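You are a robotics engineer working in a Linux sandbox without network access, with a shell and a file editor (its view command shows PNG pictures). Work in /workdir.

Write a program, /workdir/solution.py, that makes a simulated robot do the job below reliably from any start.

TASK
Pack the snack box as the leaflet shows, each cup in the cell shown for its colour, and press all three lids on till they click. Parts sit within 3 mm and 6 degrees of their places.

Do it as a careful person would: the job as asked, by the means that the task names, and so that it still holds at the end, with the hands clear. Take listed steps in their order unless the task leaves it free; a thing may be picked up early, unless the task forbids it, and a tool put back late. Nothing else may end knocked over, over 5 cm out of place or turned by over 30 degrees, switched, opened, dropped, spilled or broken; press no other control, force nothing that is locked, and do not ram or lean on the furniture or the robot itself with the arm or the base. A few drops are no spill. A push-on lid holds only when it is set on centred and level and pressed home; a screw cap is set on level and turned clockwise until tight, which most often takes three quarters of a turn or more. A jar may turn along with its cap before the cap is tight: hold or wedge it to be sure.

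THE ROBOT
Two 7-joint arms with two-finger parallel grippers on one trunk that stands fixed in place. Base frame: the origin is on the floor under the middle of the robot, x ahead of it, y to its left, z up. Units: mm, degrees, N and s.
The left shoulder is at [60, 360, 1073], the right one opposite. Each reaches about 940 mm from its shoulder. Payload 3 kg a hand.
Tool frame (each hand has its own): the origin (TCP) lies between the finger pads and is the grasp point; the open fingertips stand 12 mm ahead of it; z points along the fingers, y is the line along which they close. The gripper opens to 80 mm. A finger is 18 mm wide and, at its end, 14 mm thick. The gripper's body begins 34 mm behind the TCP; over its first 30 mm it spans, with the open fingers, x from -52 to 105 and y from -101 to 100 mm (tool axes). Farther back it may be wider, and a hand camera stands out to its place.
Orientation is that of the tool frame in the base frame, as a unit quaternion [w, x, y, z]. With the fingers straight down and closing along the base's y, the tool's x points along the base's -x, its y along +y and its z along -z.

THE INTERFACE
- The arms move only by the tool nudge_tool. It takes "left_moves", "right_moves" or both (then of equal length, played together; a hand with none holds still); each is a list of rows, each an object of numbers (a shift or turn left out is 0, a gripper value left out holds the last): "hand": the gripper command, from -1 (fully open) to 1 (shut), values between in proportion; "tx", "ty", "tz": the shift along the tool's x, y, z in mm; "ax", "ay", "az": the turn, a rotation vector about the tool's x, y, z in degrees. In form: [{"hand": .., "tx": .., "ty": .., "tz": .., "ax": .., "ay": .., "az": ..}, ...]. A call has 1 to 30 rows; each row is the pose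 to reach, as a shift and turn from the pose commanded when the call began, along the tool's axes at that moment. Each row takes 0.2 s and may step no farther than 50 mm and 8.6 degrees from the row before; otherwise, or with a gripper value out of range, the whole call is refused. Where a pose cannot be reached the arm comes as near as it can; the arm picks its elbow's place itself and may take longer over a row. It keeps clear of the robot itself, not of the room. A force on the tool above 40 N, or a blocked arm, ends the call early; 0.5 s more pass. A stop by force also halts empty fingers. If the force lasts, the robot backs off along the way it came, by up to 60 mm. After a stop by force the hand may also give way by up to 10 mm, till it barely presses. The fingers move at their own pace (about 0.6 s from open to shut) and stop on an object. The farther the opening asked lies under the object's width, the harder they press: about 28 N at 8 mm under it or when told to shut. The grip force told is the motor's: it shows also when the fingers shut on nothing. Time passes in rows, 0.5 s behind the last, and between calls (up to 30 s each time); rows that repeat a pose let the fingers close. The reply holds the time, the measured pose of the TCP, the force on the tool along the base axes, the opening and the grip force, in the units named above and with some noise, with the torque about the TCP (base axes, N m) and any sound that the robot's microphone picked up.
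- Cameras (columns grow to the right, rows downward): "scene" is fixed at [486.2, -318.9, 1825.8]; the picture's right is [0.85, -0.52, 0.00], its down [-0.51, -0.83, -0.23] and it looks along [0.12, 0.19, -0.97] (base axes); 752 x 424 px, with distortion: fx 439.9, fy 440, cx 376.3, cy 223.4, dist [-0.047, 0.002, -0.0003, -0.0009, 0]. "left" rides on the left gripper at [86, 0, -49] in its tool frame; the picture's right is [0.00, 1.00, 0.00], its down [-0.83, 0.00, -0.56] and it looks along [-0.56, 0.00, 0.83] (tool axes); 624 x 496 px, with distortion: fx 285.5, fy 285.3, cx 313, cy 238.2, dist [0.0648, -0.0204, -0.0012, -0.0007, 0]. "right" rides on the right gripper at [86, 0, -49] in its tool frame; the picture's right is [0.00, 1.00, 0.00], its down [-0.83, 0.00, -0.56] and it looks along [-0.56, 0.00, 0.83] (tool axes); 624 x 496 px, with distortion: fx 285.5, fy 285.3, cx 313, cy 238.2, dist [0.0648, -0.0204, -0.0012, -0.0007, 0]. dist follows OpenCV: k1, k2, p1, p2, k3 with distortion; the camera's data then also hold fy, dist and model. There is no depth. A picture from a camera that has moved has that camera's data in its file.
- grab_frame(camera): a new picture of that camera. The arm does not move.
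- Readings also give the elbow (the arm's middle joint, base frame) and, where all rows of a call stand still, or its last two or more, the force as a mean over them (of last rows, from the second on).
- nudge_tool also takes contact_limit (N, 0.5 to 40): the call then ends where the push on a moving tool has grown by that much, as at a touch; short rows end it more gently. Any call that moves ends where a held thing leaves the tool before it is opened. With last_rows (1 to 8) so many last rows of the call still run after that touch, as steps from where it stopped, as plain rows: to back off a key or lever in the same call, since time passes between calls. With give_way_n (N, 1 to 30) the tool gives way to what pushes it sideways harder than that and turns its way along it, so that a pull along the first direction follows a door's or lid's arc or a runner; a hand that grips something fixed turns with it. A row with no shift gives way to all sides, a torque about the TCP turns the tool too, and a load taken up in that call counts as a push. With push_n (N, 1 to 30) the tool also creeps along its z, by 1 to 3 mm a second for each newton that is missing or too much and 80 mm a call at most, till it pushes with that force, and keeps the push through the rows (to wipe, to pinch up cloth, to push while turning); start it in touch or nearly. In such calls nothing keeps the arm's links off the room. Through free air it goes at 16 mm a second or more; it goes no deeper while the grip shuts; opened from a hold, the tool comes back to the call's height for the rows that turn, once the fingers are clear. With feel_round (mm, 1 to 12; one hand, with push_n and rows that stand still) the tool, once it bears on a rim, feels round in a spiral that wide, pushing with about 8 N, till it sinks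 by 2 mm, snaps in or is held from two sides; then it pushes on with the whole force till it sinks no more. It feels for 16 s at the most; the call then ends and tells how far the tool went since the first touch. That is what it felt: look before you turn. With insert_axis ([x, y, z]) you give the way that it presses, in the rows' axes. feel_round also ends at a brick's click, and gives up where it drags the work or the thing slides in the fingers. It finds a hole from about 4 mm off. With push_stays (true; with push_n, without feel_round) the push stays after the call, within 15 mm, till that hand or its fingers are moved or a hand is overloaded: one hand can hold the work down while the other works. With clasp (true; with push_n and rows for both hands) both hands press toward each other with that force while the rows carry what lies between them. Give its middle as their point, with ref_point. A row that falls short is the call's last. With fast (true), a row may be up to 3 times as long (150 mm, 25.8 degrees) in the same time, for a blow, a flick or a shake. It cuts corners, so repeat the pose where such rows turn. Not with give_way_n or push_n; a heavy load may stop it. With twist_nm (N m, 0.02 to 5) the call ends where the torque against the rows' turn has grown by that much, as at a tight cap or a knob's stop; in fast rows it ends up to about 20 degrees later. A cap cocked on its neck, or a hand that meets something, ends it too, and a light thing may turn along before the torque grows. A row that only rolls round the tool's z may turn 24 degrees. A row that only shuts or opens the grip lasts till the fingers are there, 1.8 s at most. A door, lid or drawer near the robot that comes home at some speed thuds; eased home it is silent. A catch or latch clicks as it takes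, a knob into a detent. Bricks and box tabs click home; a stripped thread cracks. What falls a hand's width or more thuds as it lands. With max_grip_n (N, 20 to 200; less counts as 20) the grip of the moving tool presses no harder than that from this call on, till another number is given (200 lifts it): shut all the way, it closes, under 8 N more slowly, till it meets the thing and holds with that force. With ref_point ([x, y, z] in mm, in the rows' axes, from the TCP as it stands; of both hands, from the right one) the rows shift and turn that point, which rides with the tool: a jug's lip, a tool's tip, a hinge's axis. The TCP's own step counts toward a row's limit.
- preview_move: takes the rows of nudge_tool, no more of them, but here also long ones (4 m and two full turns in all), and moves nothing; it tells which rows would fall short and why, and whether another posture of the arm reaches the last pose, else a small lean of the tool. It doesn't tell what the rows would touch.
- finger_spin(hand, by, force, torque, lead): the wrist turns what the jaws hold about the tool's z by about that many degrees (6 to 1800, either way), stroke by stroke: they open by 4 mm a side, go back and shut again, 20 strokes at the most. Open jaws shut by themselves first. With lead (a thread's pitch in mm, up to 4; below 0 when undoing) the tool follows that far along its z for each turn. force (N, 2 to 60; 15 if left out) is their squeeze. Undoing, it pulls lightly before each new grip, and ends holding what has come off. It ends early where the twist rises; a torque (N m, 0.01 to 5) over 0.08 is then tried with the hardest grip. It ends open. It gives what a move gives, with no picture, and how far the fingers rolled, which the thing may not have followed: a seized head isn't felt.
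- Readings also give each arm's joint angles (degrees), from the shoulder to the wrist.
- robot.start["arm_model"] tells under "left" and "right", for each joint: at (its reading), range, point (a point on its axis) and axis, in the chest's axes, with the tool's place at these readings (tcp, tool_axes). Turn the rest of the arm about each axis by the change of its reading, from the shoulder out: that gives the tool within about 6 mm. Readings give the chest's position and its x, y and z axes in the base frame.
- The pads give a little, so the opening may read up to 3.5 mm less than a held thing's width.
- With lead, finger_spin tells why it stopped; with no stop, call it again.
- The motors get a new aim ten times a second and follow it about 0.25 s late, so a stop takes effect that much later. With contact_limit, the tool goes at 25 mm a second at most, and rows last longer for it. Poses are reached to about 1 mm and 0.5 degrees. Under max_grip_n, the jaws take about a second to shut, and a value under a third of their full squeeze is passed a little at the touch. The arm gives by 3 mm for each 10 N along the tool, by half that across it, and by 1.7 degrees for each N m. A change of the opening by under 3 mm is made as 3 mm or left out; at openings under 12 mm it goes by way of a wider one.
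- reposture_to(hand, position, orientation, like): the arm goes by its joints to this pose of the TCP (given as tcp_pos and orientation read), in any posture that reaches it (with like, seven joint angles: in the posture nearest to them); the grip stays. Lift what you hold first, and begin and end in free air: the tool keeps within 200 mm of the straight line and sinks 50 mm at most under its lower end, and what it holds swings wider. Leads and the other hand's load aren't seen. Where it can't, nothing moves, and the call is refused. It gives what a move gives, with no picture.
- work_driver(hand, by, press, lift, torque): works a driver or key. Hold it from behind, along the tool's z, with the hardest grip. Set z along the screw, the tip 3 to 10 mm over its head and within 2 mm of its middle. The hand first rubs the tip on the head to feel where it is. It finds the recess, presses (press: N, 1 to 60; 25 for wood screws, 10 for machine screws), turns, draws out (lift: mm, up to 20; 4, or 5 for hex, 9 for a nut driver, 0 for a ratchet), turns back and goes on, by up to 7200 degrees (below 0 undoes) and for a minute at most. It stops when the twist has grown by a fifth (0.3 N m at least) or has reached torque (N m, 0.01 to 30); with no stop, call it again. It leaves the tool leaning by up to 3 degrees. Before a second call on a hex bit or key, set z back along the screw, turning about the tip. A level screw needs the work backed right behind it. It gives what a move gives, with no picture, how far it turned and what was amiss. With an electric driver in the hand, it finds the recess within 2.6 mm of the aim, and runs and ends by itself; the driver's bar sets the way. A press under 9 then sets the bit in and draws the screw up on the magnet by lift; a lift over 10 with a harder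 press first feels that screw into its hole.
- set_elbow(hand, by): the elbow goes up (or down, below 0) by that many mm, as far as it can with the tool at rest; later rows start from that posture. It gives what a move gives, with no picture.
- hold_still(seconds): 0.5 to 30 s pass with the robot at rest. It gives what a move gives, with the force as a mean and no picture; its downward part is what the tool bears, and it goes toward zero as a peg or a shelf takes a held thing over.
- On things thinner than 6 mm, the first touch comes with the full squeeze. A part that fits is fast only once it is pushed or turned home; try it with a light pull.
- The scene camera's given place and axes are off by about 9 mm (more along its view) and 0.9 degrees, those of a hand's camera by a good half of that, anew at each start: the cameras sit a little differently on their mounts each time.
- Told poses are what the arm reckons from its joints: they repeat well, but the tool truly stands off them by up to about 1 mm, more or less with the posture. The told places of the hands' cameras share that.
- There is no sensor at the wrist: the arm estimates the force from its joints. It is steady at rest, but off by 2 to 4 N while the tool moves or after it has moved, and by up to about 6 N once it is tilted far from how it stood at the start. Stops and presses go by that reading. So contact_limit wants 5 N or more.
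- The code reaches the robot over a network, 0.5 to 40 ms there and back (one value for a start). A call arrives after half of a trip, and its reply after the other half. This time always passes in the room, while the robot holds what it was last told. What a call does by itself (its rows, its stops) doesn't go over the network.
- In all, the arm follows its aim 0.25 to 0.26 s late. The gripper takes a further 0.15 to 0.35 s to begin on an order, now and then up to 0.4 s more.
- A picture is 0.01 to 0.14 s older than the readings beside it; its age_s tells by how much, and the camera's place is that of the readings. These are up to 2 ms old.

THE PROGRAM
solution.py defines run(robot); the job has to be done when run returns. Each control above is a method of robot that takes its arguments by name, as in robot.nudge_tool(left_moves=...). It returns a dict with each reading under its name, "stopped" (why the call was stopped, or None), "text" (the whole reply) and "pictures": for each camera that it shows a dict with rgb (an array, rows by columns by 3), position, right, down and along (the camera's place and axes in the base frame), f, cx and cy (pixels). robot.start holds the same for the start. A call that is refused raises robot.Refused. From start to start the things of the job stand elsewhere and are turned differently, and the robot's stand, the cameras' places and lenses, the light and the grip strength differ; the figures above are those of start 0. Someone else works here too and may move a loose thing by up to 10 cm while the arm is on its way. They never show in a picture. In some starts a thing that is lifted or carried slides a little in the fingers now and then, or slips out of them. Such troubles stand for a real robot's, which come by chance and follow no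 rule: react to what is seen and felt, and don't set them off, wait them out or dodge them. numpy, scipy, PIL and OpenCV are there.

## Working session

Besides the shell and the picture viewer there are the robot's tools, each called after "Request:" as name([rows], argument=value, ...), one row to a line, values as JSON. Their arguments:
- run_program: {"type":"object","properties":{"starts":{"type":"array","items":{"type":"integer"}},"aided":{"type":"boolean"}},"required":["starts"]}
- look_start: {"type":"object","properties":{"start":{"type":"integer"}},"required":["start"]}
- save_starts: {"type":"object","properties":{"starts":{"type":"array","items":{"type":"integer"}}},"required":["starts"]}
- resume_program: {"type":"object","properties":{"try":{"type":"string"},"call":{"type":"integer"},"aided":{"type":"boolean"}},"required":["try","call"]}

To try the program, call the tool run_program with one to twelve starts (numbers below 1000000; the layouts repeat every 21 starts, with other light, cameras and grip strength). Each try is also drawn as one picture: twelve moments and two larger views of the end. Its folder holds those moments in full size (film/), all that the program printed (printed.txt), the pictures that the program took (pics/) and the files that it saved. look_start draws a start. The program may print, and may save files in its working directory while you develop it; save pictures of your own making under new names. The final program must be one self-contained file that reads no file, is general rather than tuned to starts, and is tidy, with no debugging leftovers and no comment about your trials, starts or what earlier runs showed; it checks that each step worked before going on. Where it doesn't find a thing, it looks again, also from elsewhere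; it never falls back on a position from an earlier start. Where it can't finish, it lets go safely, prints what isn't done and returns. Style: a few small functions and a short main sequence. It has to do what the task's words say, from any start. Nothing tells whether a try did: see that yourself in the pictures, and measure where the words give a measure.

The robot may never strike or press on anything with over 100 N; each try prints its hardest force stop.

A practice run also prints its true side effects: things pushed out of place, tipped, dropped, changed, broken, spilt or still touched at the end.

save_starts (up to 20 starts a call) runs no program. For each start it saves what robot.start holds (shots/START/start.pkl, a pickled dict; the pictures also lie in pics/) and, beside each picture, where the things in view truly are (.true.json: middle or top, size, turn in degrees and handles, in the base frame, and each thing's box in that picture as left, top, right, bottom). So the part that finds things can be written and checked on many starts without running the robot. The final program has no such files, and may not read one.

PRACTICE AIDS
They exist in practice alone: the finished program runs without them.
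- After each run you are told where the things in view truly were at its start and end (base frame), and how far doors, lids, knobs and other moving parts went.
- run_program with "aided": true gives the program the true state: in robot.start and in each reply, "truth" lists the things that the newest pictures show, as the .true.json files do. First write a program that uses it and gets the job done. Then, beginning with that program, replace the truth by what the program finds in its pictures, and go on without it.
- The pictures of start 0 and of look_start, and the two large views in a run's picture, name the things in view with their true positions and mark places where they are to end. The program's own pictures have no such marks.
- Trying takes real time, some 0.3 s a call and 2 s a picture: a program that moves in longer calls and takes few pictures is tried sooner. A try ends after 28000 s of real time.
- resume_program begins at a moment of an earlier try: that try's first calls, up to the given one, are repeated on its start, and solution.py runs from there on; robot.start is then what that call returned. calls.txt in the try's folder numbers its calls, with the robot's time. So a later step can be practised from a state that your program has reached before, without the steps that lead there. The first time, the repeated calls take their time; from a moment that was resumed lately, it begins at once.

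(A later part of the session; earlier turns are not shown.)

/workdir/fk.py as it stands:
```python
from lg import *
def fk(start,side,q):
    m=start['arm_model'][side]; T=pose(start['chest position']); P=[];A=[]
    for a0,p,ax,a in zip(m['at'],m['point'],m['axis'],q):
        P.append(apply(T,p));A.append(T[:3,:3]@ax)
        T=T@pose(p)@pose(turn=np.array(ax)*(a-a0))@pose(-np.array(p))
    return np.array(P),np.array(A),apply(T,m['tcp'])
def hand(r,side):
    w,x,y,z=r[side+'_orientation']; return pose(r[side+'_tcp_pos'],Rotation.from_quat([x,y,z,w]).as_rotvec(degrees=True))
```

```bash
cd /workdir; cat src/6_job.py; cat src/8_conf.py src/9_dev.py; cat drop.txt
```

```text
# ---------------------------------------------------------------- finding and picking

@dataclass
class Load:
    """A part in the fingers: its pose in the tool frame, and the hand's pose that puts it back."""
    kind: Kind
    width: float
    held: np.ndarray
    source: np.ndarray


@dataclass(eq=False)
class Step:
    """A part, its place in the box's frame, and from how far above that it is let go."""
    kind: Kind
    slot: np.ndarray
    drop: float = 1
    pot: "Step" = None
    clicked: bool = False
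    error: tuple = (0, 0)

    @property
    def aim(self):
        """Where the part is taken: a dip lid goes to its pot as that was last seen."""
        return pose((*self.pot.error, 0)) @ self.slot if self.pot else self.slot


def stray(bench, kind, views, middle, radius):
    """The pose of a part of this kind that the pictures show and that is not yet accounted for."""
    known = [(other, T) for other, T in bench.things()[1:] if other.colour == kind.colour]
    note("search", kind, flat(*middle[:2], TABLE), views)
    found = [(belief(kind, T, views), T) for T in stray_poses(kind, views, middle, radius)
             if 0 < centre(kind, T)[2] - TABLE + 4 < 115 and not any(covers(*it, centre(kind, T), 5) for it in known)]
    for share, T in sorted(found, key=lambda item: -item[0]):
        if share > .62 and on_table(views, T):
            note("stray", kind, right_way_up(kind, T, views), views)
            return right_way_up(kind, T, views)
    return None


def search(bench, kind, point):
    """Look for a part from three sides of the point where it was lost, then all over the table."""
    arm, middle = bench.arm_for(point), bench.box[:2, 3]
    views = [arm.look_from(arm.vantage(np.array([*point[:2], TABLE + 20]), 280, [turn], 15))
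             for turn in (50, 0, -60)]
    T = stray(bench, kind, views, point, 250)
    for arm in (arm, bench.other(arm)):
        if T is None:
            T = stray(bench, kind, survey(bench, arm, middle), middle + (30, 250 * arm.sign), 380)
    if T is None:
        raise Lost(f"the {kind.name} is not to be seen")
    return T


def locate(bench, kind):
    """The arm that is to fetch a part of this kind, its view of it and the part's pose."""
    known = [n for n, (other, _) in enumerate(bench.loose) if other is kind]
    if not known:
        raise Trouble("it has not been found yet", bench.box[:3, 3])
    _, guess = bench.loose.pop(min(known, key=lambda n: 10 * tilt(bench.loose[n][1])
                                   + norm(bench.loose[n][1][:2, 3] - bench.box[:2, 3])))
    bench.last_seen = centre(kind, guess)
    arm = bench.arm_for(bench.last_seen)
    if bench.looker is not arm:
        find_box(bench, arm)
    view = arm.look_from(arm.vantage(bench.last_seen, 200 + kind.height / 2))
    T = settle(kind, guess, [view])
    note("locate", kind, T, [view], guess)
    if support(view, kind, T) < (.6 if kind is LID else .5):
        raise Trouble("it is no longer where it was")
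    return arm, view, T


def seize(bench, arm, kind, T, grasp, width, first):
    """Look at a part once more from close by and close the fingers on it."""
    arm.travel(backed(T @ grasp, 55))
    views, other = [first, arm.look()], bench.other(arm)
    for view in views:
        view.hide(hand_pieces(other.opening), other.pose)
    T = settle(kind, T, views)
    note("pick", kind, T, views)
    if min(support(view, kind, T) for view in views) < (.55 if kind is LID else .4):
        raise Trouble("it is no longer where it was")
    goal = T @ grasp
    bench.tried.append(goal)
    arm.grip(width + 16)
    arm.reach(backed(goal, 24))
    if arm.move(goal, 4, contact_limit=7) and gap(arm.pose, goal) > 6:
        raise Trouble("the fingers met something")
    arm.grip(width - 9)
    if abs(arm.opening - width) > 4 or arm.opening < 1.2:
        raise Trouble("the fingers missed it")
    bench.tried.pop()
    arm.load = Load(kind, arm.opening, inv(grasp), goal)


def hand_over(bench, giver, step, T, first):
    """Take up a fallen part and pass it to the other hand, which takes it from its top."""
    kind, taker = step.kind, bench.other(giver)
    side, width, grasp, turn, meeting = plan_handover(bench, giver, step, T)
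    seize(bench, giver, kind, T, side, width, first)
    giver.move(raised(giver.aim, 110), 25)
    giver.travel(meeting @ side)
    first = taker.look_from(backed(meeting @ turn @ grasp, 110))
    seize(bench, taker, kind, meeting @ turn, grasp, kind.width, first)
    taker.load.source = taker.drawn_in(flat(*centre(kind, T)[:2], TABLE + TRAY, heading(taker.aim)) @ grasp, SPAN)
    giver.grip(width + 16)
    giver.move(backed(giver.aim, 70), 20)
    return bench.use(taker)


def pick(bench, step):
    """Take the step's part; gives the arm that holds it."""
    kind = step.kind
    arm, first, T = locate(bench, kind)
    if tilt(T) > 40 and kind in CUPS or abs(T[2, 1]) > .5 and kind in DIVIDERS:
        return hand_over(bench, arm, step, T, first)
    seize(bench, arm, kind, *plan_grasp(bench, arm, step, T), kind.width, first)
    return arm


# ---------------------------------------------------------------- placing

def sight_box(bench, arm):
    """Whether the box stands where it did; the other hand looks where the load blocks the view."""
    load, watcher = arm.load, bench.other(arm)
    if load.kind in (BLOCK, LID):
        view = watcher.look()
        view.hide(hand_pieces(arm.opening), arm.pose, 12)
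    else:
        view = arm.look()
    view.hide(load.kind.body, arm.pose @ load.held, 14)
    T = box_shift(bench, view)
    if T is None or gap(T, bench.box) > 6:
        find_box(bench, bench.use(watcher))
        return False
    if view.arm is arm:
        bench.box = T
    return True


def way_in(arm, step, slot, held):
    """The hand's poses from over a place down to it. A divider dips one corner into its groove,
    feels for the wall there and only then comes level."""
    depth = TABLE + RIM - slot[2, 3]
    if step.kind not in DIVIDERS:
        return [raised(slot, up) @ inv(held) for up in (depth + 17, step.drop)]
    half = step.kind.pieces[0][:, 0].max()
    ways = [[slot @ pose((end * (half + out), 0, up + 7), (0, end * lean, 0)) @ pose((-end * half, 0, -7)) @ inv(held)
             for out, up, lean in ((-.3, depth + 7, 6), (-.3, depth - 7, 6), (2.2, depth - 7, 6),
                                   (1.2, depth - 7, 6), (1.2, depth - 8, 0), (1.2, step.drop, 0))]
            for end in (1, -1)]
    return min(ways, key=lambda way: arm.strain(way[0]))


def place(bench, arm, step):
    held = arm.load.held
    slot = step.aim @ plan_drop(arm, step.kind, held, bench.box @ step.slot)[1]
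    for _ in range(3):
        bench.use(arm).travel(raised(bench.box @ slot @ inv(held), RIM + 22 - slot[2, 3]))
        if sight_box(bench, arm):
            break
    first, *way = way_in(arm, step, bench.box @ slot, held)
    arm.reach(first)
    arm.clicked = False
    touched = any(arm.move(T, 2 if gap(T, arm.aim) < 20 else 4, contact_limit=7) for T in way)
    note("short by", touched, screw(inv(way[-1]) @ arm.pose))
    if touched and arm.pose[2, 3] - way[-1][2, 3] > (1.5 if step.kind is BLOCK else 11):
        raise Trouble("it does not go into its place")
    bench.last_seen = arm.pose[:3, 3]
    release(arm)


def release(arm):
    arm.grip(arm.opening + (7 if arm.load and arm.load.kind is BLOCK else 10))
    arm.move(backed(arm.aim, 50), 15)


def let_go(bench):
    """Set down what a hand still holds, and lift the hands clear."""
    for arm in sorted(bench.arms, key=lambda arm: arm.load is not None):
        if arm.load:
            bench.use(arm).travel(raised(arm.load.source, 40))
            arm.move(raised(arm.load.source, -10), 4, contact_limit=7)
            bench.last_seen = arm.pose[:3, 3]
        if arm.opening < 75:
            release(arm)


def press(bench, arm, step):
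    """Push on a lid's middle with the shut fingers, harder and harder till it clicks."""
    T = down(apply(bench.box @ step.aim, (0, 0, step.kind.height + 12)), heading(arm.pose))
    arm.grip(0)
    arm.reach(raised(T, 14))
    arm.move(raised(T, -4), 1, contact_limit=5)
    for force in (10, 15, 20, 25, 30, 30):
        if not arm.clicked:
            arm.send([{}] * 6, push_n=force)
            note("press", force, arm.clicked, arm.pose[2, 3] - T[2, 3])
    step.clicked = arm.clicked
    arm.move(raised(T, 30), 15)
    if not step.clicked:
        raise Trouble("it did not click")


# ---------------------------------------------------------------- checking

def inspect(bench, arm, step):
    """A picture of a packed part, and its pose in the box's frame."""
    kind, T = step.kind, bench.box @ step.slot
    top, across = apply(T, (0, 0, kind.height)), (heading(T) + 90 - arm.bearing(T[:3, 3])) * arm.sign
    view = arm.look_from(arm.vantage(top, 200, (across, across + 180), 20) if kind in DIVIDERS
                         else arm.vantage(top, 200, steepest=0))
    box = box_shift(bench, view)
    if box is not None:
        bench.box, bench.looker = box, arm
    elif kind is not LID:
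        view = find_box(bench, arm)
    spread = ((1, .3, 5, .3, 4, .3) if kind in DIVIDERS else (3, 3, 4, 3, 3, 3) if kind is BLOCK
              else (3, 3, .5, .5, .5, 3))
    T = fit(kind, bench.box @ step.slot, [view], spread)
    note("after", kind, T, [view], bench.box @ step.slot)
    return view, inv(bench.box) @ T


def seated(step, T):
    """Whether a pose in the box's frame is the step's place, near enough to be left or centred."""
    shift = abs(T[:3, 3] - step.slot[:3, 3])
    square = step.kind.round or abs(wrap(2 * (heading(T) - heading(step.slot)))) < 10
    return max(shift[:2]) < 8 and shift[2] < 4 and tilt(T) < 5 and square


def confirm(bench, arm, step):
    """Check that the part sits in its place, and slide a cup or a lidded pot to its cell's middle."""
    kind, bench.last_seen = step.kind, apply(bench.box, step.slot[:3, 3])
    for good in (1.3, 1.3, 1.8, 2.2, 2.8):
        view, T = inspect(bench, arm, step)
        if support(view, kind, bench.box @ T) < (.7 if kind.round else .4) or not seated(step, T):
            raise Trouble("it does not sit in its place")
        step.error = (T - step.slot)[:2, 3]
        if not kind.round or norm(step.error) < good:
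            return
        note("centring", step.error)
        seize(bench, arm, kind, *plan_grasp(bench, arm, step, bench.box @ T), kind.width, view)
        arm.move(pose(-bench.box[:3, :2] @ step.error) @ arm.aim, 1)
        release(arm)
    raise Trouble("it does not stay in its cell's middle")


def account_for(bench, step, T):
    """Note a part that was found again: as loose, or as packed where it sits in a place of its kind."""
    for other in STEPS:
        if (other.kind is step.kind and other not in bench.packed and seated(other, inv(bench.box) @ T)
                and (other.clicked or other.kind not in LIDS)):
            return bench.packed.append(other)
    bench.loose.append((step.kind, T))


# ---------------------------------------------------------------- the job

def pack(bench, step):
    """Get one part into its place, finding it again after each mishap."""
    for attempt in range(8):
        try:
            if attempt:
                let_go(bench)
                account_for(bench, step, search(bench, step.kind, bench.last_seen))
            if step in bench.packed:
                return confirm(bench, bench.use(bench.looker), step) if step.kind.round else None
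            arm = pick(bench, step)
            place(bench, arm, step)
            if step.kind in LIDS:
                press(bench, arm, step)
            confirm(bench, arm, step)
            return bench.packed.append(step)
        except Trouble as trouble:
            print(f"{step.kind.name}: {trouble}")
            bench.last_seen = bench.last_seen if trouble.point is None else trouble.point
            bench.packed = [other for other in bench.packed if other is not step]
    raise Lost(f"the {step.kind.name} could not be packed")


POTS = [Step(POT, flat(0, y, DECK)) for y in (33.3, -33.3)]
STEPS = ([Step(SHORT, flat(x, 0, FLOOR, 90)) for x in (33, -33)]
         + [Step(BLOCK, flat(x, 0, FLOOR, 90), drop) for x, drop in ((-66.3, 42), (0, 24), (66.3, 42))]
         + [Step(LONG, flat(0, 0, DECK))]
         + [Step(kind, flat(x, y, DECK)) for kind, x, y in (
             (OLIVE, -66.3, 33.3), (CHEESE, 66.3, -33.3), (CUCUMBER, 66.3, 33.3), (PEPPER, -66.3, -33.3))]
         + POTS + [Step(DIP_LID, raised(pot.slot, 36), 2, pot) for pot in POTS]
         + [Step(LID, flat(0, 0, 45), 2)])


def run(robot):
    bench = Bench(robot)
    try:
        prepare(bench)
        for step in STEPS:
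            pack(bench, step)
    except (Lost, Trouble, robot.Refused) as reason:
        print(f"Stopped, as {reason}. Not done:", ", ".join(s.kind.name for s in STEPS if s not in bench.packed))
    let_go(bench)
    for arm in bench.arms:
        arm.travel(bench.home(arm))

DEV = 'DROPS=(1,5,6,7,8)\n# test harness: lets go of chosen parts during the carry, once each\n_place, _dropped = place, set()\n_rng = np.random.default_rng(int(time.time()))\ndef place(bench, arm, step):\n    if STEPS.index(step) in DROPS and step not in _dropped:\n        _dropped.add(step)\n        start = arm.aim\n        way = list(arm.path(arm.lifted(start), 25))\n        arm.aim = way[-1]\n        slot = step.slot @ plan_drop(arm, step.kind, arm.load.held, bench.box @ step.slot)[1]\n        rest = list(arm.path(arm.lifted(bench.box @ slot @ inv(arm.load.held)), 25))\n        arm.aim = start\n        k = len(way) - 3 + int(_rng.random() ** 1.5 * len(rest) * .7)\n        rows = [dict(zip(ROW, screw(inv(start) @ T).tolist())) for T in (way + rest)[:k + 4]]\n        for row in rows[k:]:\n            row[\'hand\'] = float(np.clip(1 - (arm.opening + 14) / 40, -1, 1))\n        arm.load = None\n        arm.send(rows[:30])\n        raise Trouble(f"TEST drop at row {k}/{len(way)}+{len(rest)}", arm.pose[:3, 3])\n    return _place(bench, arm, step)\n'

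# ---------------------------------------------------------------- practice-only logging
import pickle, sys, traceback, time
np.set_printoptions(linewidth=250, suppress=True, precision=1)
LOG, NOTES = [], []
def desc(T):
    return f"({T[0,3]:.1f},{T[1,3]:.1f},{T[2,3]:.1f}) y{heading(T):.1f} t{tilt(T):.1f}"
def note(what, *a):
    if a and isinstance(a[0], Kind):
        kind, T, views = a[:3]
        s = f"{what} {kind.name} {desc(T)} sup {[round(float(support(v, kind, T)), 2) for v in views]}"
        if len(a) > 3: s += f" off {screw(inv(a[3]) @ T)}"
        truth = next((r['truth'] for n, k, r in LOG[::-1] if isinstance(r, dict) and 'truth' in r), None)
        if truth:
            truth = truth['things'] if isinstance(truth, dict) else truth
            mid = apply(T, (0, 0, 27 if kind is BOX else kind.height / 2))
            c = [t for t in truth if t['name'].endswith(kind.name)]
            if c:
                t = min(c, key=lambda t: norm(t['centre'] - mid))
                s += f" | true-est {t['centre'] - mid} y{t['yaw']} t{t['tilt']}"
        NOTES.append((what, kind.name, T, [(v.index, v.hand, v.arm.mount, v.gap) for v in views]))
        print(f"[{len(LOG)}] n{len(NOTES) - 1}", s)
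    else:
        print(f"[{len(LOG)}]", what, *a)
_init = View.__init__
def _vinit(self, picture, arm):
    _init(self, picture, arm); self.index, self.gap = len(LOG) - 1, arm.opening
View.__init__ = _vinit
class Tap:
    def __init__(s, robot):
        s.robot, s.start, s.Refused = robot, robot.start, robot.Refused
    def __getattr__(s, name):
        def call(**kw):
            r = getattr(s.robot, name)(**kw)
            LOG.append((name, kw, r))
            odd = [l for l in r['text'].split('\n') if not l.startswith(('t:', 'left_', 'right_', 'chest', 'taken', 'left joints', 'right joints'))]
            side = 'left' if 'left_moves' in kw else 'right'
            if name != 'set_elbow' and odd or VERBOSE and name == 'nudge_tool' and (len(kw) > 1 or 'hand' in kw[side + '_moves'][0]):
                print(f"   [{len(LOG) - 1}] {side} t{r.get('t')}", {k: v for k, v in kw.items() if 'moves' not in k}, r.get(side + '_tcp_pos'), 'F', r.get(side + '_contact_force'), 'open', r.get(side + '_opening'), r.get(side + '_gripper_force'), ' / '.join(odd).replace(': the force on the tool changed by as much as was asked', ' TOUCH').split('; the commanded')[0][:230])
            return r
        return call
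VERBOSE = False
exec(DEV)
_run = run
def run(robot):
    try:
        _run(Tap(robot))
    except Exception:
        traceback.print_exc(file=sys.stdout)
    pickle.dump((robot.start, LOG, NOTES), open('log.pkl', 'wb'))
    print('cpu', time.process_time(), '\n' + ' ' * 3000)
# test harness: lets go of chosen parts during the carry, once each
_place, _dropped = place, set()
_rng = np.random.default_rng(int(time.time()))
def place(bench, arm, step):
    if STEPS.index(step) in DROPS and step not in _dropped:
        _dropped.add(step)
        start = arm.aim
        way = list(arm.path(arm.lifted(start), 25))
        arm.aim = way[-1]
        slot = step.slot @ plan_drop(arm, step.kind, arm.load.held, bench.box @ step.slot)[1]
        rest = list(arm.path(arm.lifted(bench.box @ slot @ inv(arm.load.held)), 25))
        arm.aim = start
        k = len(way) - 3 + int(_rng.random() ** 1.5 * len(rest) * .7)
        rows = [dict(zip(ROW, screw(inv(start) @ T).tolist())) for T in (way + rest)[:k + 4]]
        for row in rows[k:]:
            row['hand'] = float(np.clip(1 - (arm.opening + 14) / 40, -1, 1))
        arm.load = None
        arm.send(rows[:30])
        raise Trouble(f"TEST drop at row {k}/{len(way)}+{len(rest)}", arm.pose[:3, 3])
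    return _place(bench, arm, step)
```

```bash
cd /workdir; cat ed.py pr.sh show.py offl.py lg.py ev.py; ls runs | tail -30
```

```text
def sub(f,a,b,n=1):
    f='/workdir/src/'+f; s=open(f).read(); assert s.count(a)==n or n==0 and a in s,(f,a,s.count(a)); open(f,'w').write(s.replace(a,b))
def between(f,a,b,new):
    f='/workdir/src/'+f; s=open(f).read(); i=s.index(a); j=s.index(b,i) if b else len(s); open(f,'w').write(s[:i]+new+s[j:])
# printed log after the preparation, without the box checks
grep -v '^ *$' runs/$1/printed.txt | awk 'f; /\] loose/{n++; if(n==2)f=1}' | grep -v -E " (box|found) box " | sed -E 's/ +/ /g; s/short divider/short/; s/long divider/long/; s/cooling block/block/; s/true-est/e/' | cut -c1-${2:-190}
# python3 show.py run:n[:k] ... -> tmp/a.jpg, crops round the noted pose
from fk import *
ims=[];lab=[];cur=None
for a in sys.argv[1:]:
    run,n,*k=a.split(':')
    if run!=cur: start,LOG,NOTES=load(run); cur=run
    what,name,T,vs=NOTES[int(n)]; kind=KINDS[name]
    for j in ([int(k[0])] if k else range(len(vs))):
        v=mkview(*vs[j]); s=1.5
        im=cv2.resize(v.rgb*1.15,None,fx=s,fy=s,interpolation=cv2.INTER_CUBIC)
        for p in outline(v,kind,T)[1][::2]: cv2.circle(im,tuple(np.round((p+.5)*s-.5).astype(int).tolist()),1,(1,0,1),-1)
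        u=np.clip((v.project(centre(kind,T))*s).astype(int),0,[int(624*s),int(496*s)]); h=200
        ims.append(u8(np.pad(im,((h,h),(h,h),(0,0)))[u[1]:u[1]+2*h,u[0]:u[0]+2*h])); lab.append(f"{run[4:]} {n} {what}")
sheet(ims,'a.jpg',min(4,len(ims)),1,lab)
import pickle,glob,numpy as np,cv2,time
from dev import sheet
np.set_printoptions(linewidth=200,suppress=True,precision=2)
exec(''.join(open(f).read() for f in sorted(glob.glob('/workdir/src/[1-7]*.py'))))
class FA:
    def __init__(s,T,mount,opening,cal=True): s.pose,s.mount,s.opening,s.calibrated=T,mount,opening,cal
def draw(v,kind,T,im=None,col=(1,0,1),s=1):
    if im is None: im=cv2.resize(v.rgb*(.6+.4*v.open[...,None]),None,fx=s,fy=s,interpolation=cv2.INTER_CUBIC)
    for a in outline(v,kind,T)[1]: cv2.circle(im,tuple(np.round((a+.5)*s-.5).astype(int).tolist()),1 if s>1 else 0,col,-1)
    return im
def u8(im): return (np.clip(im,0,1)*255).astype(np.uint8)
def desc(T,h=0):
    p=apply(T,[0,0,h]); return f"({p[0]:.1f},{p[1]:.1f},{p[2]-h:.1f}) y{heading(T):.1f} t{tilt(T):.1f}"
def crop(v,kind,T,reach=2,s=3,half=150,gain=1.3):
    im=cv2.resize(v.rgb*(.6+.4*v.open[...,None])*gain,None,fx=s,fy=s,interpolation=cv2.INTER_CUBIC)
    for a in outline(v,kind,T,reach)[1]: cv2.circle(im,tuple(np.round((a+.5)*s-.5).astype(int).tolist()),1,(1,0,1),-1)
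    for a in match(v,kind,T,reach)[2]: cv2.circle(im,tuple(np.round((a+.5)*s-.5).astype(int).tolist()),1,(0,1,0),-1)
    u=np.clip((v.project(apply(T,[0,0,kind.height*.7]))*s).astype(int),0,[624*s,496*s])
    return u8(np.pad(im,((half,half),(half,half),(0,0)))[u[1]:u[1]+2*half,u[0]:u[0]+2*half])
from offl import *
import sys
def load(run):
    global start,LOG,NOTES
    start,LOG,NOTES=pickle.load(open(glob.glob(f'/workdir/runs/{run}*')[0]+'/log.pkl','rb')); return start,LOG,NOTES
KINDS={k.name:k for k in list(globals().values()) if isinstance(k,Kind)}
def pic(i): return list(LOG[i][2]['pictures'].values())[0]
def mkview(i,hand,mount,gap): return View(pic(i),FA(hand,mount,gap))
def truth(i):
    t=LOG[i][2].get('truth',[]); return t['things'] if isinstance(t,dict) else t
# true offsets of each part in the box frame at each 'after' note, and the estimate
from fk import *
np.set_printoptions(precision=1)
for run in sys.argv[1:]:
    start,LOG,NOTES=load(run); out=[]; box=None
    for n,(what,name,T,vs) in enumerate(NOTES):
        if name=='box': box=T
        if what!='after' or not KINDS[name].round: continue
        th=truth(vs[0][0]); b=[t for t in th if t['name']=='snack box'][0]
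        t=min([t for t in th if t['name']==name],key=lambda t:norm(t['centre']-T[:3,3]))
        B=flat(*b['centre'][:2],TABLE,heading(box)); d=apply(inv(B),t['centre'])[:2]; e=(inv(box)@T)[:2,3]
        slot=np.array([66.3*round(d[0]/66),33.3*np.sign(d[1])])
        out.append(f"{name[:3]} {norm(d-slot):.1f}/{norm(e-slot):.1f}")
    print(run,' '.join(out))
002_start1
003_start12
004_start12
005_start12
006_start1
007_start1
008_start0
008_start19
008_start2
008_start5
009_start19
010_start0
010_start12
010_start13
010_start15
010_start17
010_start18
010_start3
010_start4
010_start6
010_start7
010_start8
010_start9
011_start9
012_start17
012_start9
```

```bash
cd /workdir; cat t10.py t11.py t12.py t13.py; nproc; free -g
```

```text
from fk import *
for run,n in (('010_start7',82),('010_start7',86),('010_start13',24),('010_start13',82),('010_start13',110)):
    start,LOG,NOTES=load(run); what,name,T,vs=NOTES[n]; kind=KINDS[name]; views=[mkview(*v) for v in vs]; t=time.time()
    c=sorted([(belief(kind,P,views),P) for P in stray_poses(kind,views,T[:2,3],250)],key=lambda a:-a[0])
    print(run,name,len(c),round(time.time()-t),[(t['centre'],t['yaw'],t['tilt']) for t in truth(vs[1][0]) if t['name'].endswith(name)])
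    for b,P in c[:7]:
        P=right_way_up(kind,P,views); print('   ',round(b,2),centre(kind,P).round(1),P[:3,2],round(tilt(P)))
from fk import *
def note(*a): print(*a)
import offl; offl.note=note
for run,n in (('010_start7',82),('010_start7',86),('010_start13',24)):
    start,LOG,NOTES=load(run); what,name,T,vs=NOTES[n]; kind=KINDS[name]; views=[mkview(*v) for v in vs]
    class R: pass
    R.start=start; b=Bench(R); b.box=[x[2] for x in NOTES[:n] if x[0]=='calib'][-1]
    step=[s for s in STEPS if s.kind is kind][-1]; b.packed=STEPS[:1]
    P=max(stray_poses(kind,views,T[:2,3],250),key=lambda P:belief(kind,P,views)); P=right_way_up(kind,P,views)
    t=time.time(); side,width,grasp,turn,at=plan_handover(b,b.right,step,P); print(round(time.time()-t,1),width,(at@side)[:3].T,(at@turn@grasp)[:3].T,sep='\n')
from fk import *
start,LOG,NOTES=load('011_start9'); ims=[]
for n in (13,14,37):
    what,name,T,vs=NOTES[n]; v=mkview(*vs[0]); kind=KINDS[name]
    im=cv2.resize(v.rgb*1.2,None,fx=3,fy=3,interpolation=cv2.INTER_CUBIC)
    for a in outline(v,kind,T,2)[1]: cv2.circle(im,tuple(np.round((a+.5)*3-.5).astype(int).tolist()),1,(1,0,1),-1)
    for a in match(v,kind,T,2)[2]: cv2.circle(im,tuple(np.round((a+.5)*3-.5).astype(int).tolist()),1,(0,1,0),-1)
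    ims.append(u8(im[300:1300,750:1150]))
sheet(ims,'a.jpg',3)
from fk import *
start,LOG,NOTES=load('010_start13')
L=[x for x in NOTES if x[0]=='pick' and x[1]=='long divider'][0][2]
ims=[]
for k in (1,2):
    v=mkview(*NOTES[24][3][k]); s=6
    im=cv2.resize(v.rgb*1.3,None,fx=s,fy=s,interpolation=cv2.INTER_CUBIC)
    for x in range(-100,101,10):
        for z in (0,5,10,15,27.5):
            y=1.5 
            a=v.project(apply(L,(x,y,z))); cv2.circle(im,tuple(np.round((a+.5)*s-.5).astype(int).tolist()),2,(1,0,1) if x else (0,1,0),-1)
    u=(v.project(apply(L,(0,0,12)))*s).astype(int); im=np.pad(im,((600,600),(600,600),(0,0)))[u[1]:u[1]+1200,u[0]:u[0]+1200]
    if k==1: im=im.transpose(1,0,2)
    ims.append(u8(im[450:750]))
sheet(ims,'a.jpg',1)
2
               total        used        free      shared  buff/cache   available
Mem:               3           0           3           0           0           3
Swap:              0           0           0
```

```bash
cd /workdir; sh pr.sh 012_start9 210 | head -120
```

```text
[79] n11 locate short (560.6,-245.0,748.2) y0.3 t0.0 sup [0.97] off [ 1.1 -0.1 0. -0. -0. 0.4] | e [-0.6 0. -0.2] y0.0 t0
[79] grasp 0 5 2
[82] n12 pick short (560.4,-244.9,748.4) y0.3 t0.0 sup [0.97, 0.95] | e [-0.4 -0.1 -0.4] y0.0 t0
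[96] short by False [ 0.4 -0.1 -0. -0.1 0.1 -0. ]
[102] n15 after short (667.5,-50.4,744.8) y34.1 t0.5 sup [0.86] off [-0.1 0. 0.8 -0. -0.5 -0. ] | e [-0.3 0.5 -0.8] y34.0 t0
[104] n16 locate short (560.2,-284.8,748.7) y0.2 t0.0 sup [0.95] off [ 0.5 0.4 -0. 0. -0. 0.2] | e [-0.2 -0.2 -0.7] y0.0 t0
[104] grasp 0 5 2
[106] n17 pick short (560.2,-285.0,749.1) y0.3 t0.0 sup [0.95, 0.97] | e [-0.2 -0. -1.1] y0.0 t0
short: TEST drop at row 10/4+16
[121] n18 search short (607.1,-92.3,740.0) y-0.0 t0.0 sup [0.0, 0.0, 0.0] | e [59.9 42.3 4. ] y34.0 t0
[121] n19 stray short (539.5,-185.4,747.6) y173.6 t97.1 sup [0.99, 1.0, 0.99] | e [0.2 0.7 1.4] y-6.0 t98
[123] n20 locate short (539.5,-184.5,749.3) y179.7 t99.1 sup [0.98] off [-0.1 -1.8 0.6 -1.9 -0. -0.9] | e [ 0.1 -0.1 0.5] y-6.0 t98
[123] handover 79.0 [70, 234, 224, 209, 15, 203, 309, 312, 171, 194, 444, 449, 363, 353, 637, 625, 70, 234, 225, 210, 104, 169, 252, 261, 108, 149, 276, 274, 116, 140, 424, 416] [ -55.9 -3.7 23.4 1. -116.5 -136
[126] n21 pick short (540.2,-184.7,750.2) y171.8 t98.8 sup [0.97, 0.98] | e [-0.5 0.1 -0.5] y-6.0 t98
 [128] right t211.6 {'contact_limit': 7} [487.2, -155.7, 760.1] F [1.3, -1.0, 1.8] open 63.8 0.2 stopped in row 6 (right hand) TOUCH
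short: the fingers met something
[139] n22 search short (541.8,-161.7,740.0) y-0.0 t0.0 sup [0.05, 0.04, 0.02] | e [ 0.2 0.7 -18. ] y-6.0 t98
[139] n23 stray short (539.2,-184.9,749.0) y-178.3 t99.0 sup [1.0, 0.99, 0.99] | e [0.5 0.3 0.8] y-6.0 t98
[141] n24 locate short (539.5,-184.8,749.4) y-179.5 t99.0 sup [0.98] off [ 0.3 -0.5 0. 0. -0.1 0.2] | e [0.2 0.2 0.3] y-6.0 t98
[141] handover 79.4 [95, 235, 218, 202, 15, 199, 303, 307, 171, 186, 439, 445, 361, 350, 633, 619, 71, 235, 218, 202, 104, 167, 246, 260, 109, 157, 271, 272, 116, 144, 419, 412] [-55.9 -3.7 23.4 -81. -0.8 0.7] 
[144] n25 pick short (539.5,-184.9,749.2) y-178.8 t97.6 sup [0.98, 0.97] | e [ 0.2 0.2 -0.1] y-6.0 t98
 [146] right t243.6 {'contact_limit': 7} [486.4, -155.8, 761.3] F [0.8, -0.5, 0.9] open 63.8 0.0 stopped in row 5 (right hand) TOUCH
short: the fingers met something
[158] n26 search short (541.5,-161.3,740.0) y-0.0 t0.0 sup [0.05, 0.05, 0.03] | e [ 0.5 0.3 -18. ] y-6.0 t98
[158] n27 stray short (539.3,-184.8,750.0) y179.7 t99.4 sup [1.0, 0.99, 0.99] | e [ 0.3 0.2 -0.1] y-6.0 t98
[160] n28 locate short (539.7,-185.0,749.4) y178.3 t99.0 sup [0.99] off [ 0.3 0.6 -0.1 0.4 -0.1 0.3] | e [0.1 0.4 0.4] y-6.0 t98
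[160] handover 103.9 [95, 239, 226, 212, 14, 196, 310, 313, 166, 182, 445, 452, 354, 345, 637, 628, 95, 239, 226, 212, 104, 164, 244, 263, 111, 162, 270, 284, 116, 144, 422, 422] [ -56. -3.7 23.4 0.7 -116.6 -13
[163] n29 pick short (540.3,-184.7,749.4) y170.7 t97.8 sup [0.98, 0.98] | e [-0.6 0. -0.1] y-6.0 t98
 [165] right t279.9 {'contact_limit': 7} [487.5, -155.6, 761.2] F [0.3, -1.0, 1.7] open 63.8 0.1 stopped in row 5 (right hand) TOUCH
short: the fingers met something
[176] n30 search short (541.7,-161.2,740.0) y-0.0 t0.0 sup [0.05, 0.05, 0.03] | e [ 0.3 0.2 -18. ] y-6.0 t98
[176] n31 stray short (539.1,-184.7,749.4) y-179.3 t99.1 sup [1.0, 0.99, 0.99] | e [0.5 0.2 0.4] y-6.0 t98
[178] n32 locate short (539.6,-185.1,749.2) y177.6 t98.8 sup [0.99] off [ 0.5 0.2 -0.3 0.2 -0.2 0.5] | e [0.1 0.5 0.5] y-6.0 t98
[178] handover 104.2 [120, 238, 229, 216, 14, 196, 313, 314, 165, 179, 447, 453, 353, 345, 639, 630, 95, 238, 229, 216, 104, 163, 240, 266, 111, 165, 266, 287, 116, 147, 425, 424] [-56. -3.8 23.4 -81.2 -0.4 0.3
[181] n33 pick short (539.5,-185.0,748.7) y-178.6 t96.9 sup [0.98, 0.97] | e [0.2 0.3 0.2] y-6.0 t98
 [183] right t311.3 {'contact_limit': 7} [486.3, -156.3, 761.4] F [0.6, -0.7, 1.4] open 64.0 0.6 stopped in row 5 (right hand) TOUCH
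short: the fingers met something
[195] n34 search short (541.5,-161.2,740.0) y-0.0 t0.0 sup [0.04, 0.05, 0.03] | e [ 0.5 0.2 -18. ] y-6.0 t98
[195] n35 stray short (539.3,-184.4,748.4) y-175.7 t98.7 sup [1.0, 0.99, 0.99] | e [ 0.3 -0.2 1.3] y-6.0 t98
[197] n36 locate short (539.5,-184.8,749.1) y178.5 t99.0 sup [0.99] off [ 0.3 -0.7 -0.4 -0.3 -0.1 0.9] | e [0.1 0.2 0.6] y-6.0 t98
[197] handover 111.6 [120, 233, 231, 217, 15, 200, 314, 315, 170, 189, 448, 454, 362, 353, 640, 631, 120, 233, 231, 217, 104, 169, 245, 268, 108, 154, 270, 281, 116, 144, 428, 421] [-55.9 -6.6 23. -79.1 24.3 -2
[200] n37 pick short (539.6,-185.0,749.2) y179.2 t97.6 sup [0.98, 0.97] | e [ 0.1 0.3 -0. ] y-6.0 t98
 [202] right t347.4 {'contact_limit': 7} [482.2, -156.3, 759.3] F [-0.1, -0.1, 0.8] open 63.0 0.1 stopped in row 6 (right hand) TOUCH
short: the fingers met something
[214] n38 search short (541.7,-160.8,740.0) y-0.0 t0.0 sup [0.05, 0.05, 0.02] | e [ 0.3 -0.2 -18. ] y-6.0 t98
[214] n39 stray short (539.2,-184.7,748.3) y-176.0 t98.5 sup [1.0, 0.99, 0.99] | e [0.4 0.1 1.3] y-6.0 t98
[216] n40 locate short (539.8,-184.9,749.3) y178.8 t99.1 sup [0.99] off [ 0.6 -1. -0.2 -0.5 -0.2 0.7] | e [-0.1 0.3 0.5] y-6.0 t98
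[216] handover 113.0 [120, 241, 227, 213, 15, 193, 311, 316, 170, 185, 445, 454, 356, 346, 636, 630, 120, 241, 228, 213, 104, 169, 247, 264, 136, 160, 272, 281, 117, 149, 423, 425] [-55.9 -5.6 23.1 -80.5 11.8 -
 [219] right t384.3 {'hand': 'right', 'position': [472.14016329367274, -154.63349416349843, 915.9204813213915], 'orientation': [np.float64(0.006200511018544793), np.float64(0.9903255693268562), np.float64(-0.04
 [220] right t386.0 {} [471.9, -154.5, 803.1] F [0.7, 0.0, 1.1] open 80.0 0.0 stops so far: 1
[223] n41 pick short (539.6,-184.7,748.7) y-179.6 t97.0 sup [0.98, 0.97] | e [0.1 0. 0.2] y-6.0 t98
 [223] right t389.1 {} [472.2, -154.5, 803.4] F [0.7, 0.3, 1.8] open 63.0 0.1 stops so far: 1
 [224] right t390.4 {} [480.0, -156.2, 774.6] F [-0.4, -1.4, 1.0] open 63.0 0.1 stops so far: 1
 [225] right t392.1 {'contact_limit': 7} [483.0, -156.1, 760.3] F [-0.4, -0.6, 3.2] open 63.0 0.1 stops so far: 1 / stopped in row 6 (right hand) TOUCH
short: the fingers met something
 [226] right t393.6 {} [482.9, -156.1, 760.4] F [0.5, -0.2, 2.2] open 73.0 0.1 stops so far: 1
 [227] right t395.1 {} [470.1, -157.0, 808.8] F [0.9, -1.0, 1.1] open 73.0 0.0 stops so far: 1
 [228] right t396.0 {} [470.5, -156.6, 838.5] F [-0.5, -0.4, 0.5] open 73.0 0.1 stops so far: 1
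 [229] right t397.3 {} [470.6, -156.7, 838.4] F [-0.7, -0.4, 0.5] open 80.0 0.1 stops so far: 1
 [230] right t402.0 {} [522.9, -160.0, 931.8] F [0.5, 0.1, -0.2] open 80.0 0.0 stops so far: 1
 [231] right t403.7 {} [535.0, -161.2, 953.8] F [1.0, -0.5, -1.0] open 80.0 0.0 stops so far: 1
 [233] right t405.8 {} [536.8, -166.3, 954.0] F [0.2, 0.0, -0.4] open 80.0 0.1 stops so far: 1
 [235] right t408.2 {} [543.3, -168.0, 953.8] F [0.6, -1.6, 1.2] open 80.0 0.0 stops so far: 1
[237] n42 search short (541.6,-161.1,740.0) y-0.0 t0.0 sup [0.05, 0.04, 0.03] | e [ 0.4 0.1 -18. ] y-6.0 t98
[237] n43 stray short (539.2,-184.7,748.0) y-176.8 t98.5 sup [1.0, 0.99, 0.99] | e [0.4 0.1 1.5] y-6.0 t98
 [237] right t416.6 {} [546.9, -141.3, 882.6] F [-0.2, -1.1, 1.5] open 80.0 0.1 stops so far: 1
[240] n44 locate short (539.6,-184.6,749.1) y178.4 t98.9 sup [0.99] off [ 0.4 -1.1 -0.1 -0.4 -0.2 0.7] | e [0.1 0. 0.6] y-6.0 t98
[240] handover 120.5 [120, 236, 229, 215, 15, 199, 314, 312, 171, 190, 449, 452, 359, 349, 641, 629, 120, 237, 230, 216, 129, 167, 251, 266, 135, 154, 277, 276, 116, 144, 426, 423] [-55.9 -6.6 23. -76.7 36.6 -3
 [240] right t423.6 {} [447.1, -152.7, 837.2] F [-0.5, -0.9, 2.0] open 80.0 0.0 stops so far: 1
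 [241] right t424.8 {} [447.8, -152.6, 790.6] F [0.3, -0.5, 2.5] open 80.0 0.0 stops so far: 1
[243] n45 pick short (539.8,-184.7,749.4) y179.7 t97.9 sup [0.98, 0.97] | e [-0.1 0. -0.1] y-6.0 t98
 [243] right t426.4 {} [447.9, -152.7, 790.7] F [0.2, -0.8, 1.2] open 63.0 0.1 stops so far: 1
 [244] right t427.7 {} [469.4, -155.3, 768.4] F [-0.3, -0.9, 0.4] open 63.0 0.0 stops so far: 1
 [245] right t429.3 {'contact_limit': 7} [480.2, -155.7, 757.7] F [-0.3, -0.7, 2.0] open 63.0 0.0 stops so far: 2, the hardest at 40 N / stopped in row 6 (right hand): the force on the tool passed its limit at 
short: stopped in row 6 (right hand): the force on the tool passed its limit at 40 N (the readings are from after the stop); the commanded pose is now the measured one
Stopped, as the short could not be packed. Not done: short divider, block, cooling block, cooling block, long, olive cup, cheese cup, cucumber cup, pepper cup, hummus pot, hummus pot, dip lid, dip lid, box lid
 [246] right t430.8 {} [480.2, -155.7, 757.7] F [-0.3, -0.7, 2.0] open 73.0 0.1 stops so far: 2, the hardest at 40 N
 [247] right t432.3 {} [444.6, -153.0, 792.9] F [-0.5, 0.3, 2.3] open 73.0 0.1 stops so far: 2, the hardest at 40 N
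 [248] left t433.2 {} [588.6, 345.8, 970.2] F [-1.3, -0.1, 0.4] open 79.7 0.0 stops so far: 2, the hardest at 40 N
 [249] right t434.3 {} [444.8, -153.1, 837.5] F [0.3, -0.7, 0.6] open 73.0 0.3 stops so far: 2, the hardest at 40 N
 [250] right t438.6 {} [588.8, -353.1, 970.4] F [0.7, 0.5, 1.4] open 73.0 0.0 stops so far: 2, the hardest at 40 N
cpu 86.128229094 
```

```bash
cd /workdir; sh pr.sh 012_start17 210 | head -110
```

```text
[79] n11 locate short (594.2,-210.6,748.8) y3.8 t0.0 sup [0.96] off [ 0.8 1.2 0. 0. -0. 0.1] | e [-0.2 -1.4 -0.8] y3.0 t0
[79] grasp 0 0 4
[81] n12 pick short (594.6,-210.4,749.0) y3.7 t0.0 sup [0.96, 1.0] | e [-0.6 -1.6 -1. ] y3.0 t0
[95] short by False [-0.1 -0.1 -0.5 -0.1 0.1 -0.1]
[102] n15 after short (636.6,-17.5,744.0) y-62.4 t0.2 sup [0.93] off [-0.4 0.1 -0. -0.1 0.2 0. ] | e [ 0.4 -1.4 0. ] y117.0 t0
[104] n16 locate short (596.7,-250.6,748.8) y3.8 t0.0 sup [0.97] off [ 0.6 1.1 -0. 0. -0. 0.1] | e [-0.7 -1.4 -0.8] y3.0 t0
[104] grasp 0 0 3
[107] n17 pick short (596.9,-250.3,748.9) y3.7 t0.0 sup [0.95, 1.0] | e [-0.9 -1.7 -0.9] y3.0 t0
short: TEST drop at row 1/4+20
[122] n18 search short (602.0,-236.1,740.0) y-0.0 t0.0 sup [0.0, 0.0, 0.2] | e [ -6. -15.9 8. ] y3.0 t0
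[122] n19 stray short (596.3,-250.7,748.7) y3.9 t0.0 sup [0.99, 1.0, 0.95] | e [-0.3 -1.3 -0.7] y3.0 t0
[124] n20 locate short (596.0,-250.8,748.7) y4.0 t0.0 sup [0.95] off [-0.3 -0. -0. -0. -0. 0.1] | e [-0. -1.2 -0.7] y3.0 t0
[124] grasp 0 0 3
[126] n21 pick short (597.1,-250.1,747.8) y3.9 t0.0 sup [0.94, 1.0] | e [-1.1 -1.9 0.2] y3.0 t0
[140] short by False [ 0. 0.4 0. -0.2 -0. 0. ]
[147] n24 after short (695.4,13.3,745.7) y-62.2 t0.9 sup [0.93] off [-0.2 -0. 1.7 -0. 0.9 0. ] | e [-0.5 -1.9 -1.7] y118.0 t0
[152] n27 locate block (618.6,310.2,747.7) y-0.5 t0.0 sup [1.0] off [ 0.1 0.1 -0.7 0. 0. -0.2] | e [-0.6 -0.2 0.3] y-90.0 t0
[152] grasp 0 0 2
[155] n28 pick block (619.0,310.3,748.3) y-0.5 t0.0 sup [1.0, 1.0] | e [-1. -0.3 -0.3] y-90.0 t0
[173] short by False [-1.2 0.2 -2.8 -0.2 0.5 -0. ]
[179] n34 after block (725.2,28.0,741.1) y-63.3 t1.0 sup [0.82] off [-0.7 0.4 -2.9 0.3 -1. -1. ] | e [-1.1 -0.2 2.9] y-154.0 t0
[181] n35 locate block (546.8,180.9,746.3) y-72.2 t13.6 sup [1.0] off [-0.2 -0.7 -1.5 -0.8 -0.6 0.3] | e [-0.5 -0.3 1. ] y18.0 t14
[181] grasp 0 15 9
[184] n36 pick block (547.1,180.8,746.8) y-72.3 t13.6 sup [1.0, 1.0] | e [-0.8 -0.2 0.5] y18.0 t14
[194] short by False [ 0.2 -0.3 -0.7 -0.2 -0.2 0.2]
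[200] n39 after block (668.6,-7.0,739.1) y-62.2 t2.1 sup [0.81] off [ 0.1 0.1 -4.9 -0.2 -2.1 -0.1] | e [-0.4 0.6 4.9] y28.0 t0
block: it does not sit in its place
[207] n40 search block (666.5,-3.6,740.0) y-0.0 t0.0 sup [0.02, 0.01, 0.01] | e [ 1.5 -2.4 4. ] y28.0 t0
[207] n41 stray block (668.3,-7.0,741.4) y-62.3 t0.0 sup [0.74, 0.97, 0.88] | e [-0.3 1. 2.6] y28.0 t0
[209] n42 locate block (619.1,398.3,747.7) y-0.5 t0.0 sup [1.0] off [-0. 0.1 -0.8 0. 0. -0.2] | e [-0.1 -0.3 0.3] y-90.0 t0
[209] grasp 0 0 1
[212] n43 pick block (619.5,398.4,748.1) y-0.4 t0.0 sup [1.0, 1.0] | e [-0.5 -0.4 -0.1] y-90.0 t0
[223] short by False [-0.1 -0.1 -0. -0.1 -0.1 -0.1]
[229] n46 after block (609.6,-37.6,740.6) y-61.9 t0.9 sup [0.88] off [ 0.2 -0.3 -3.4 0.3 -0.8 0.3] | e [-0.5 0.5 3.4] y-152.0 t0
[234] n49 locate long (631.8,-168.3,748.2) y3.8 t0.0 sup [1.0] off [ 1. 0.7 -0.1 -0. -0. 0.2] | e [-0.8 -0.7 0.1] y3.0 t0
[234] grasp 0 0 1
[237] n50 pick long (631.7,-168.2,748.4) y3.6 t0.0 sup [1.0, 1.0] | e [-0.7 -0.8 -0.1] y3.0 t0
long: TEST drop at row 3/4+10
[252] n51 search long (643.6,-114.2,740.0) y-0.0 t0.0 sup [0.0, 0.0, 0.0] | e [-11.6 -53.8 14.2] y2.0 t4
[252] n52 stray long (631.1,-167.6,753.1) y3.0 t0.0 sup [1.0, 1.0, 1.0] | e [ 0.9 -0.4 1.1] y2.0 t4
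[254] n53 locate long (629.3,-167.2,753.1) y2.0 t0.0 sup [1.0] off [-1.7 0.5 -0. -0. -0. -1. ] | e [ 2.7 -0.8 1.2] y2.0 t4
[254] grasp 0 0 1
[257] n54 pick long (597.0,-165.0,753.9) y2.2 t7.4 sup [0.96, 1.0] | e [34.5 -1.3 0.5] y2.0 t4
 [270] right t454.2 {'contact_limit': 7} [668.7, -4.2, 800.8] F [-0.8, -1.2, 0.3] open 2.6 29.8 stopped in row 4 (right hand) TOUCH
[271] short by True [ 0.2 0.6 -14.8 -0.1 -0. -0.1]
long: it does not go into its place
 [274] right t462.4 {'contact_limit': 7} [598.9, -168.2, 775.3] F [1.5, 0.4, 1.6] open 2.6 29.5 stopped in row 13 (right hand) TOUCH
[285] n56 search long (598.9,-168.2,740.0) y-0.0 t0.0 sup [0.38, 0.02, 0.01] | e [35.1 2.2 13.2] y2.0 t3
[285] n57 stray long (632.7,-163.2,754.8) y2.2 t4.1 sup [1.0, 1.0, 0.99] | e [ 0.5 -2.3 -1.5] y2.0 t3
[287] n58 locate long (608.4,-163.1,757.7) y2.1 t6.8 sup [1.0] off [-24.4 1.1 1.4 3.6 -0.1 0.1] | e [24.7 -1.5 -4.4] y2.0 t3
[287] grasp 0 0 2
[290] n59 pick long (616.2,-160.0,744.6) y1.7 t6.9 sup [0.93, 0.9] | e [18.2 -4.4 8.7] y2.0 t3
 [303] right t510.0 {'contact_limit': 7} [668.8, -4.0, 792.8] F [-1.2, -1.3, 2.1] open 2.6 29.9 stopped in row 6 (right hand) TOUCH
[304] short by True [ 0.2 0.3 -6.8 -0.2 -0.2 -0. ]
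[310] n62 after long (668.2,-5.9,750.3) y-151.8 t8.0 sup [0.24] off [ -0.1 0.2 -13.7 -0. 8. 0.1] | e [17.5 9.8 34.1] y28.0 t7
long: it does not sit in its place
[317] n63 search long (668.1,-4.7,740.0) y-0.0 t0.0 sup [0.09, 0.08, 0.08] | e [15.9 7.7 44.2] y28.0 t7
[317] n64 stray long (686.2,3.9,784.1) y28.4 t7.3 sup [1.0, 0.97, 0.97] | e [-0.7 0.1 0.2] y28.0 t7
[321] n67 locate long (686.4,4.4,784.6) y28.3 t7.2 sup [0.99] off [ 0.5 0.4 0.5 -0.2 0.1 -0. ] | e [-0.9 -0.5 -0.3] y28.0 t7
[321] grasp 180 10 6
[323] n68 pick long (686.5,4.1,782.4) y-151.8 t6.3 sup [1.0, 0.99] | e [-1.2 -0.2 2. ] y28.0 t7
[338] short by False [-0.2 -0.1 0.1 -0.3 -0.1 -0. ]
[344] n71 after long (669.3,-6.5,765.2) y-152.2 t0.1 sup [1.0] off [-0.1 0.1 1.2 0. -0.1 -0. ] | e [-0.3 0.4 -0.9] y-152.0 t0
[349] n74 locate olive cup (551.4,-395.6,751.2) y0.0 t0.0 sup [1.0] off [-1.4 0.5 -0.3 0. -0. 0. ] | e [-0.4 -0.4 -3.2] y19.0 t0
[349] grasp 50 5 3
[351] n75 pick olive cup (551.0,-395.0,749.0) y50.0 t0.0 sup [1.0, 0.88] | e [-0. -1. -1.] y19.0 t0
olive cup: TEST drop at row 14/4+23
[366] n76 search olive cup (672.3,-144.9,740.0) y-0.0 t0.0 sup [0.01, 0.01, 0.0] | e [ 5.7 -40.1 14. ] y-45.0 t73
[366] n77 stray olive cup (656.7,-193.2,771.5) y81.8 t81.5 sup [0.82, 1.0, 0.63] | e [ 1.4 -0.5 1.2] y-45.0 t73
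[368] n78 locate olive cup (659.9,-191.8,766.4) y99.5 t70.9 sup [0.88] off [ 0.6 -5.6 2.8 -10.9 2.1 0.2] | e [-0.5 -2.6 2.4] y-45.0 t73
[368] handover 164.8 [152, 150, 150, 378, 153, 242, 359, 466] [ 0. 0. 14. 78. 86.5 -55.5] [ 0. 0. 47.4 -0. -160. -0. ] [ 0. 0. 0. 0. 0. -84.1] [560. -4.8 930. 32.8 27.4 143.7]
[371] n79 pick olive cup (659.6,-191.7,769.6) y98.3 t72.1 sup [0.81, 0.75] | e [-0.7 -2. -0.3] y-45.0 t73
olive cup: the right arm falls short of a pose
[383] n80 search olive cup (676.6,-184.5,740.0) y-0.0 t0.0 sup [0.62, 0.57, 0.49] | e [ 1.4 -0.5 14. ] y-44.0 t73
[383] n81 stray olive cup (659.5,-192.9,769.6) y131.8 t73.5 sup [1.0, 0.97, 0.79] | e [-0.6 -1. 0.2] y-44.0 t73
[385] n82 locate olive cup (660.1,-192.2,764.0) y129.3 t70.1 sup [0.88] off [-0.1 -5.6 -0.8 -3.3 2.2 0. ] | e [-0.6 -2.2 4.5] y-44.0 t73
[385] handover 163.9 [228, 140, 174, 413, 204, 232, 365, 497] [ 0. 0. 14. 98.1 91.1 -51.2] [ 0. 0. 48. -0. -145. -0.] [ 0. 0. 0. -0. -0. -94.3] [560. -4.8 930. 30.5 5. 153.4]
[388] n83 pick olive cup (659.6,-192.4,769.8) y131.6 t73.3 sup [0.76, 0.82] | e [-0.7 -1.4 -0.1] y-44.0 t73
olive cup: the right arm falls short of a pose
[400] n84 search olive cup (678.6,-184.0,740.0) y-0.0 t0.0 sup [0.52, 0.53, 0.52] | e [ 2.4 -4. 13. ] y-43.0 t75
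[400] n85 stray olive cup (660.4,-195.5,770.7) y115.6 t80.2 sup [1.0, 0.98, 0.81] | e [ 0.9 -1.4 0.5] y-43.0 t75
[402] n86 locate olive cup (661.3,-194.1,765.8) y115.2 t74.2 sup [0.85] off [ 0.8 -5. 0.5 -5.9 0.5 0. ] | e [ 0.5 -2.8 3.2] y-43.0 t75
[402] handover 202.3 [208, 181, 151, 408, 184, 197, 359, 552] [ -0. 0. 14. 91.3 91.2 -51.9] [ 0. 0. 47.9 -0. -150. -0. ] [ 0. 0. 0. -0. -0. -90.1] [560. -4.8 930. 31.3 12. 149.6]
Stopped, as the fallen olive cup is out of the hands' reach. Not done: olive cup, cheese cup, cucumber cup, pepper cup, hummus pot, hummus pot, dip lid, dip lid, box lid
cpu 69.608413757 
```

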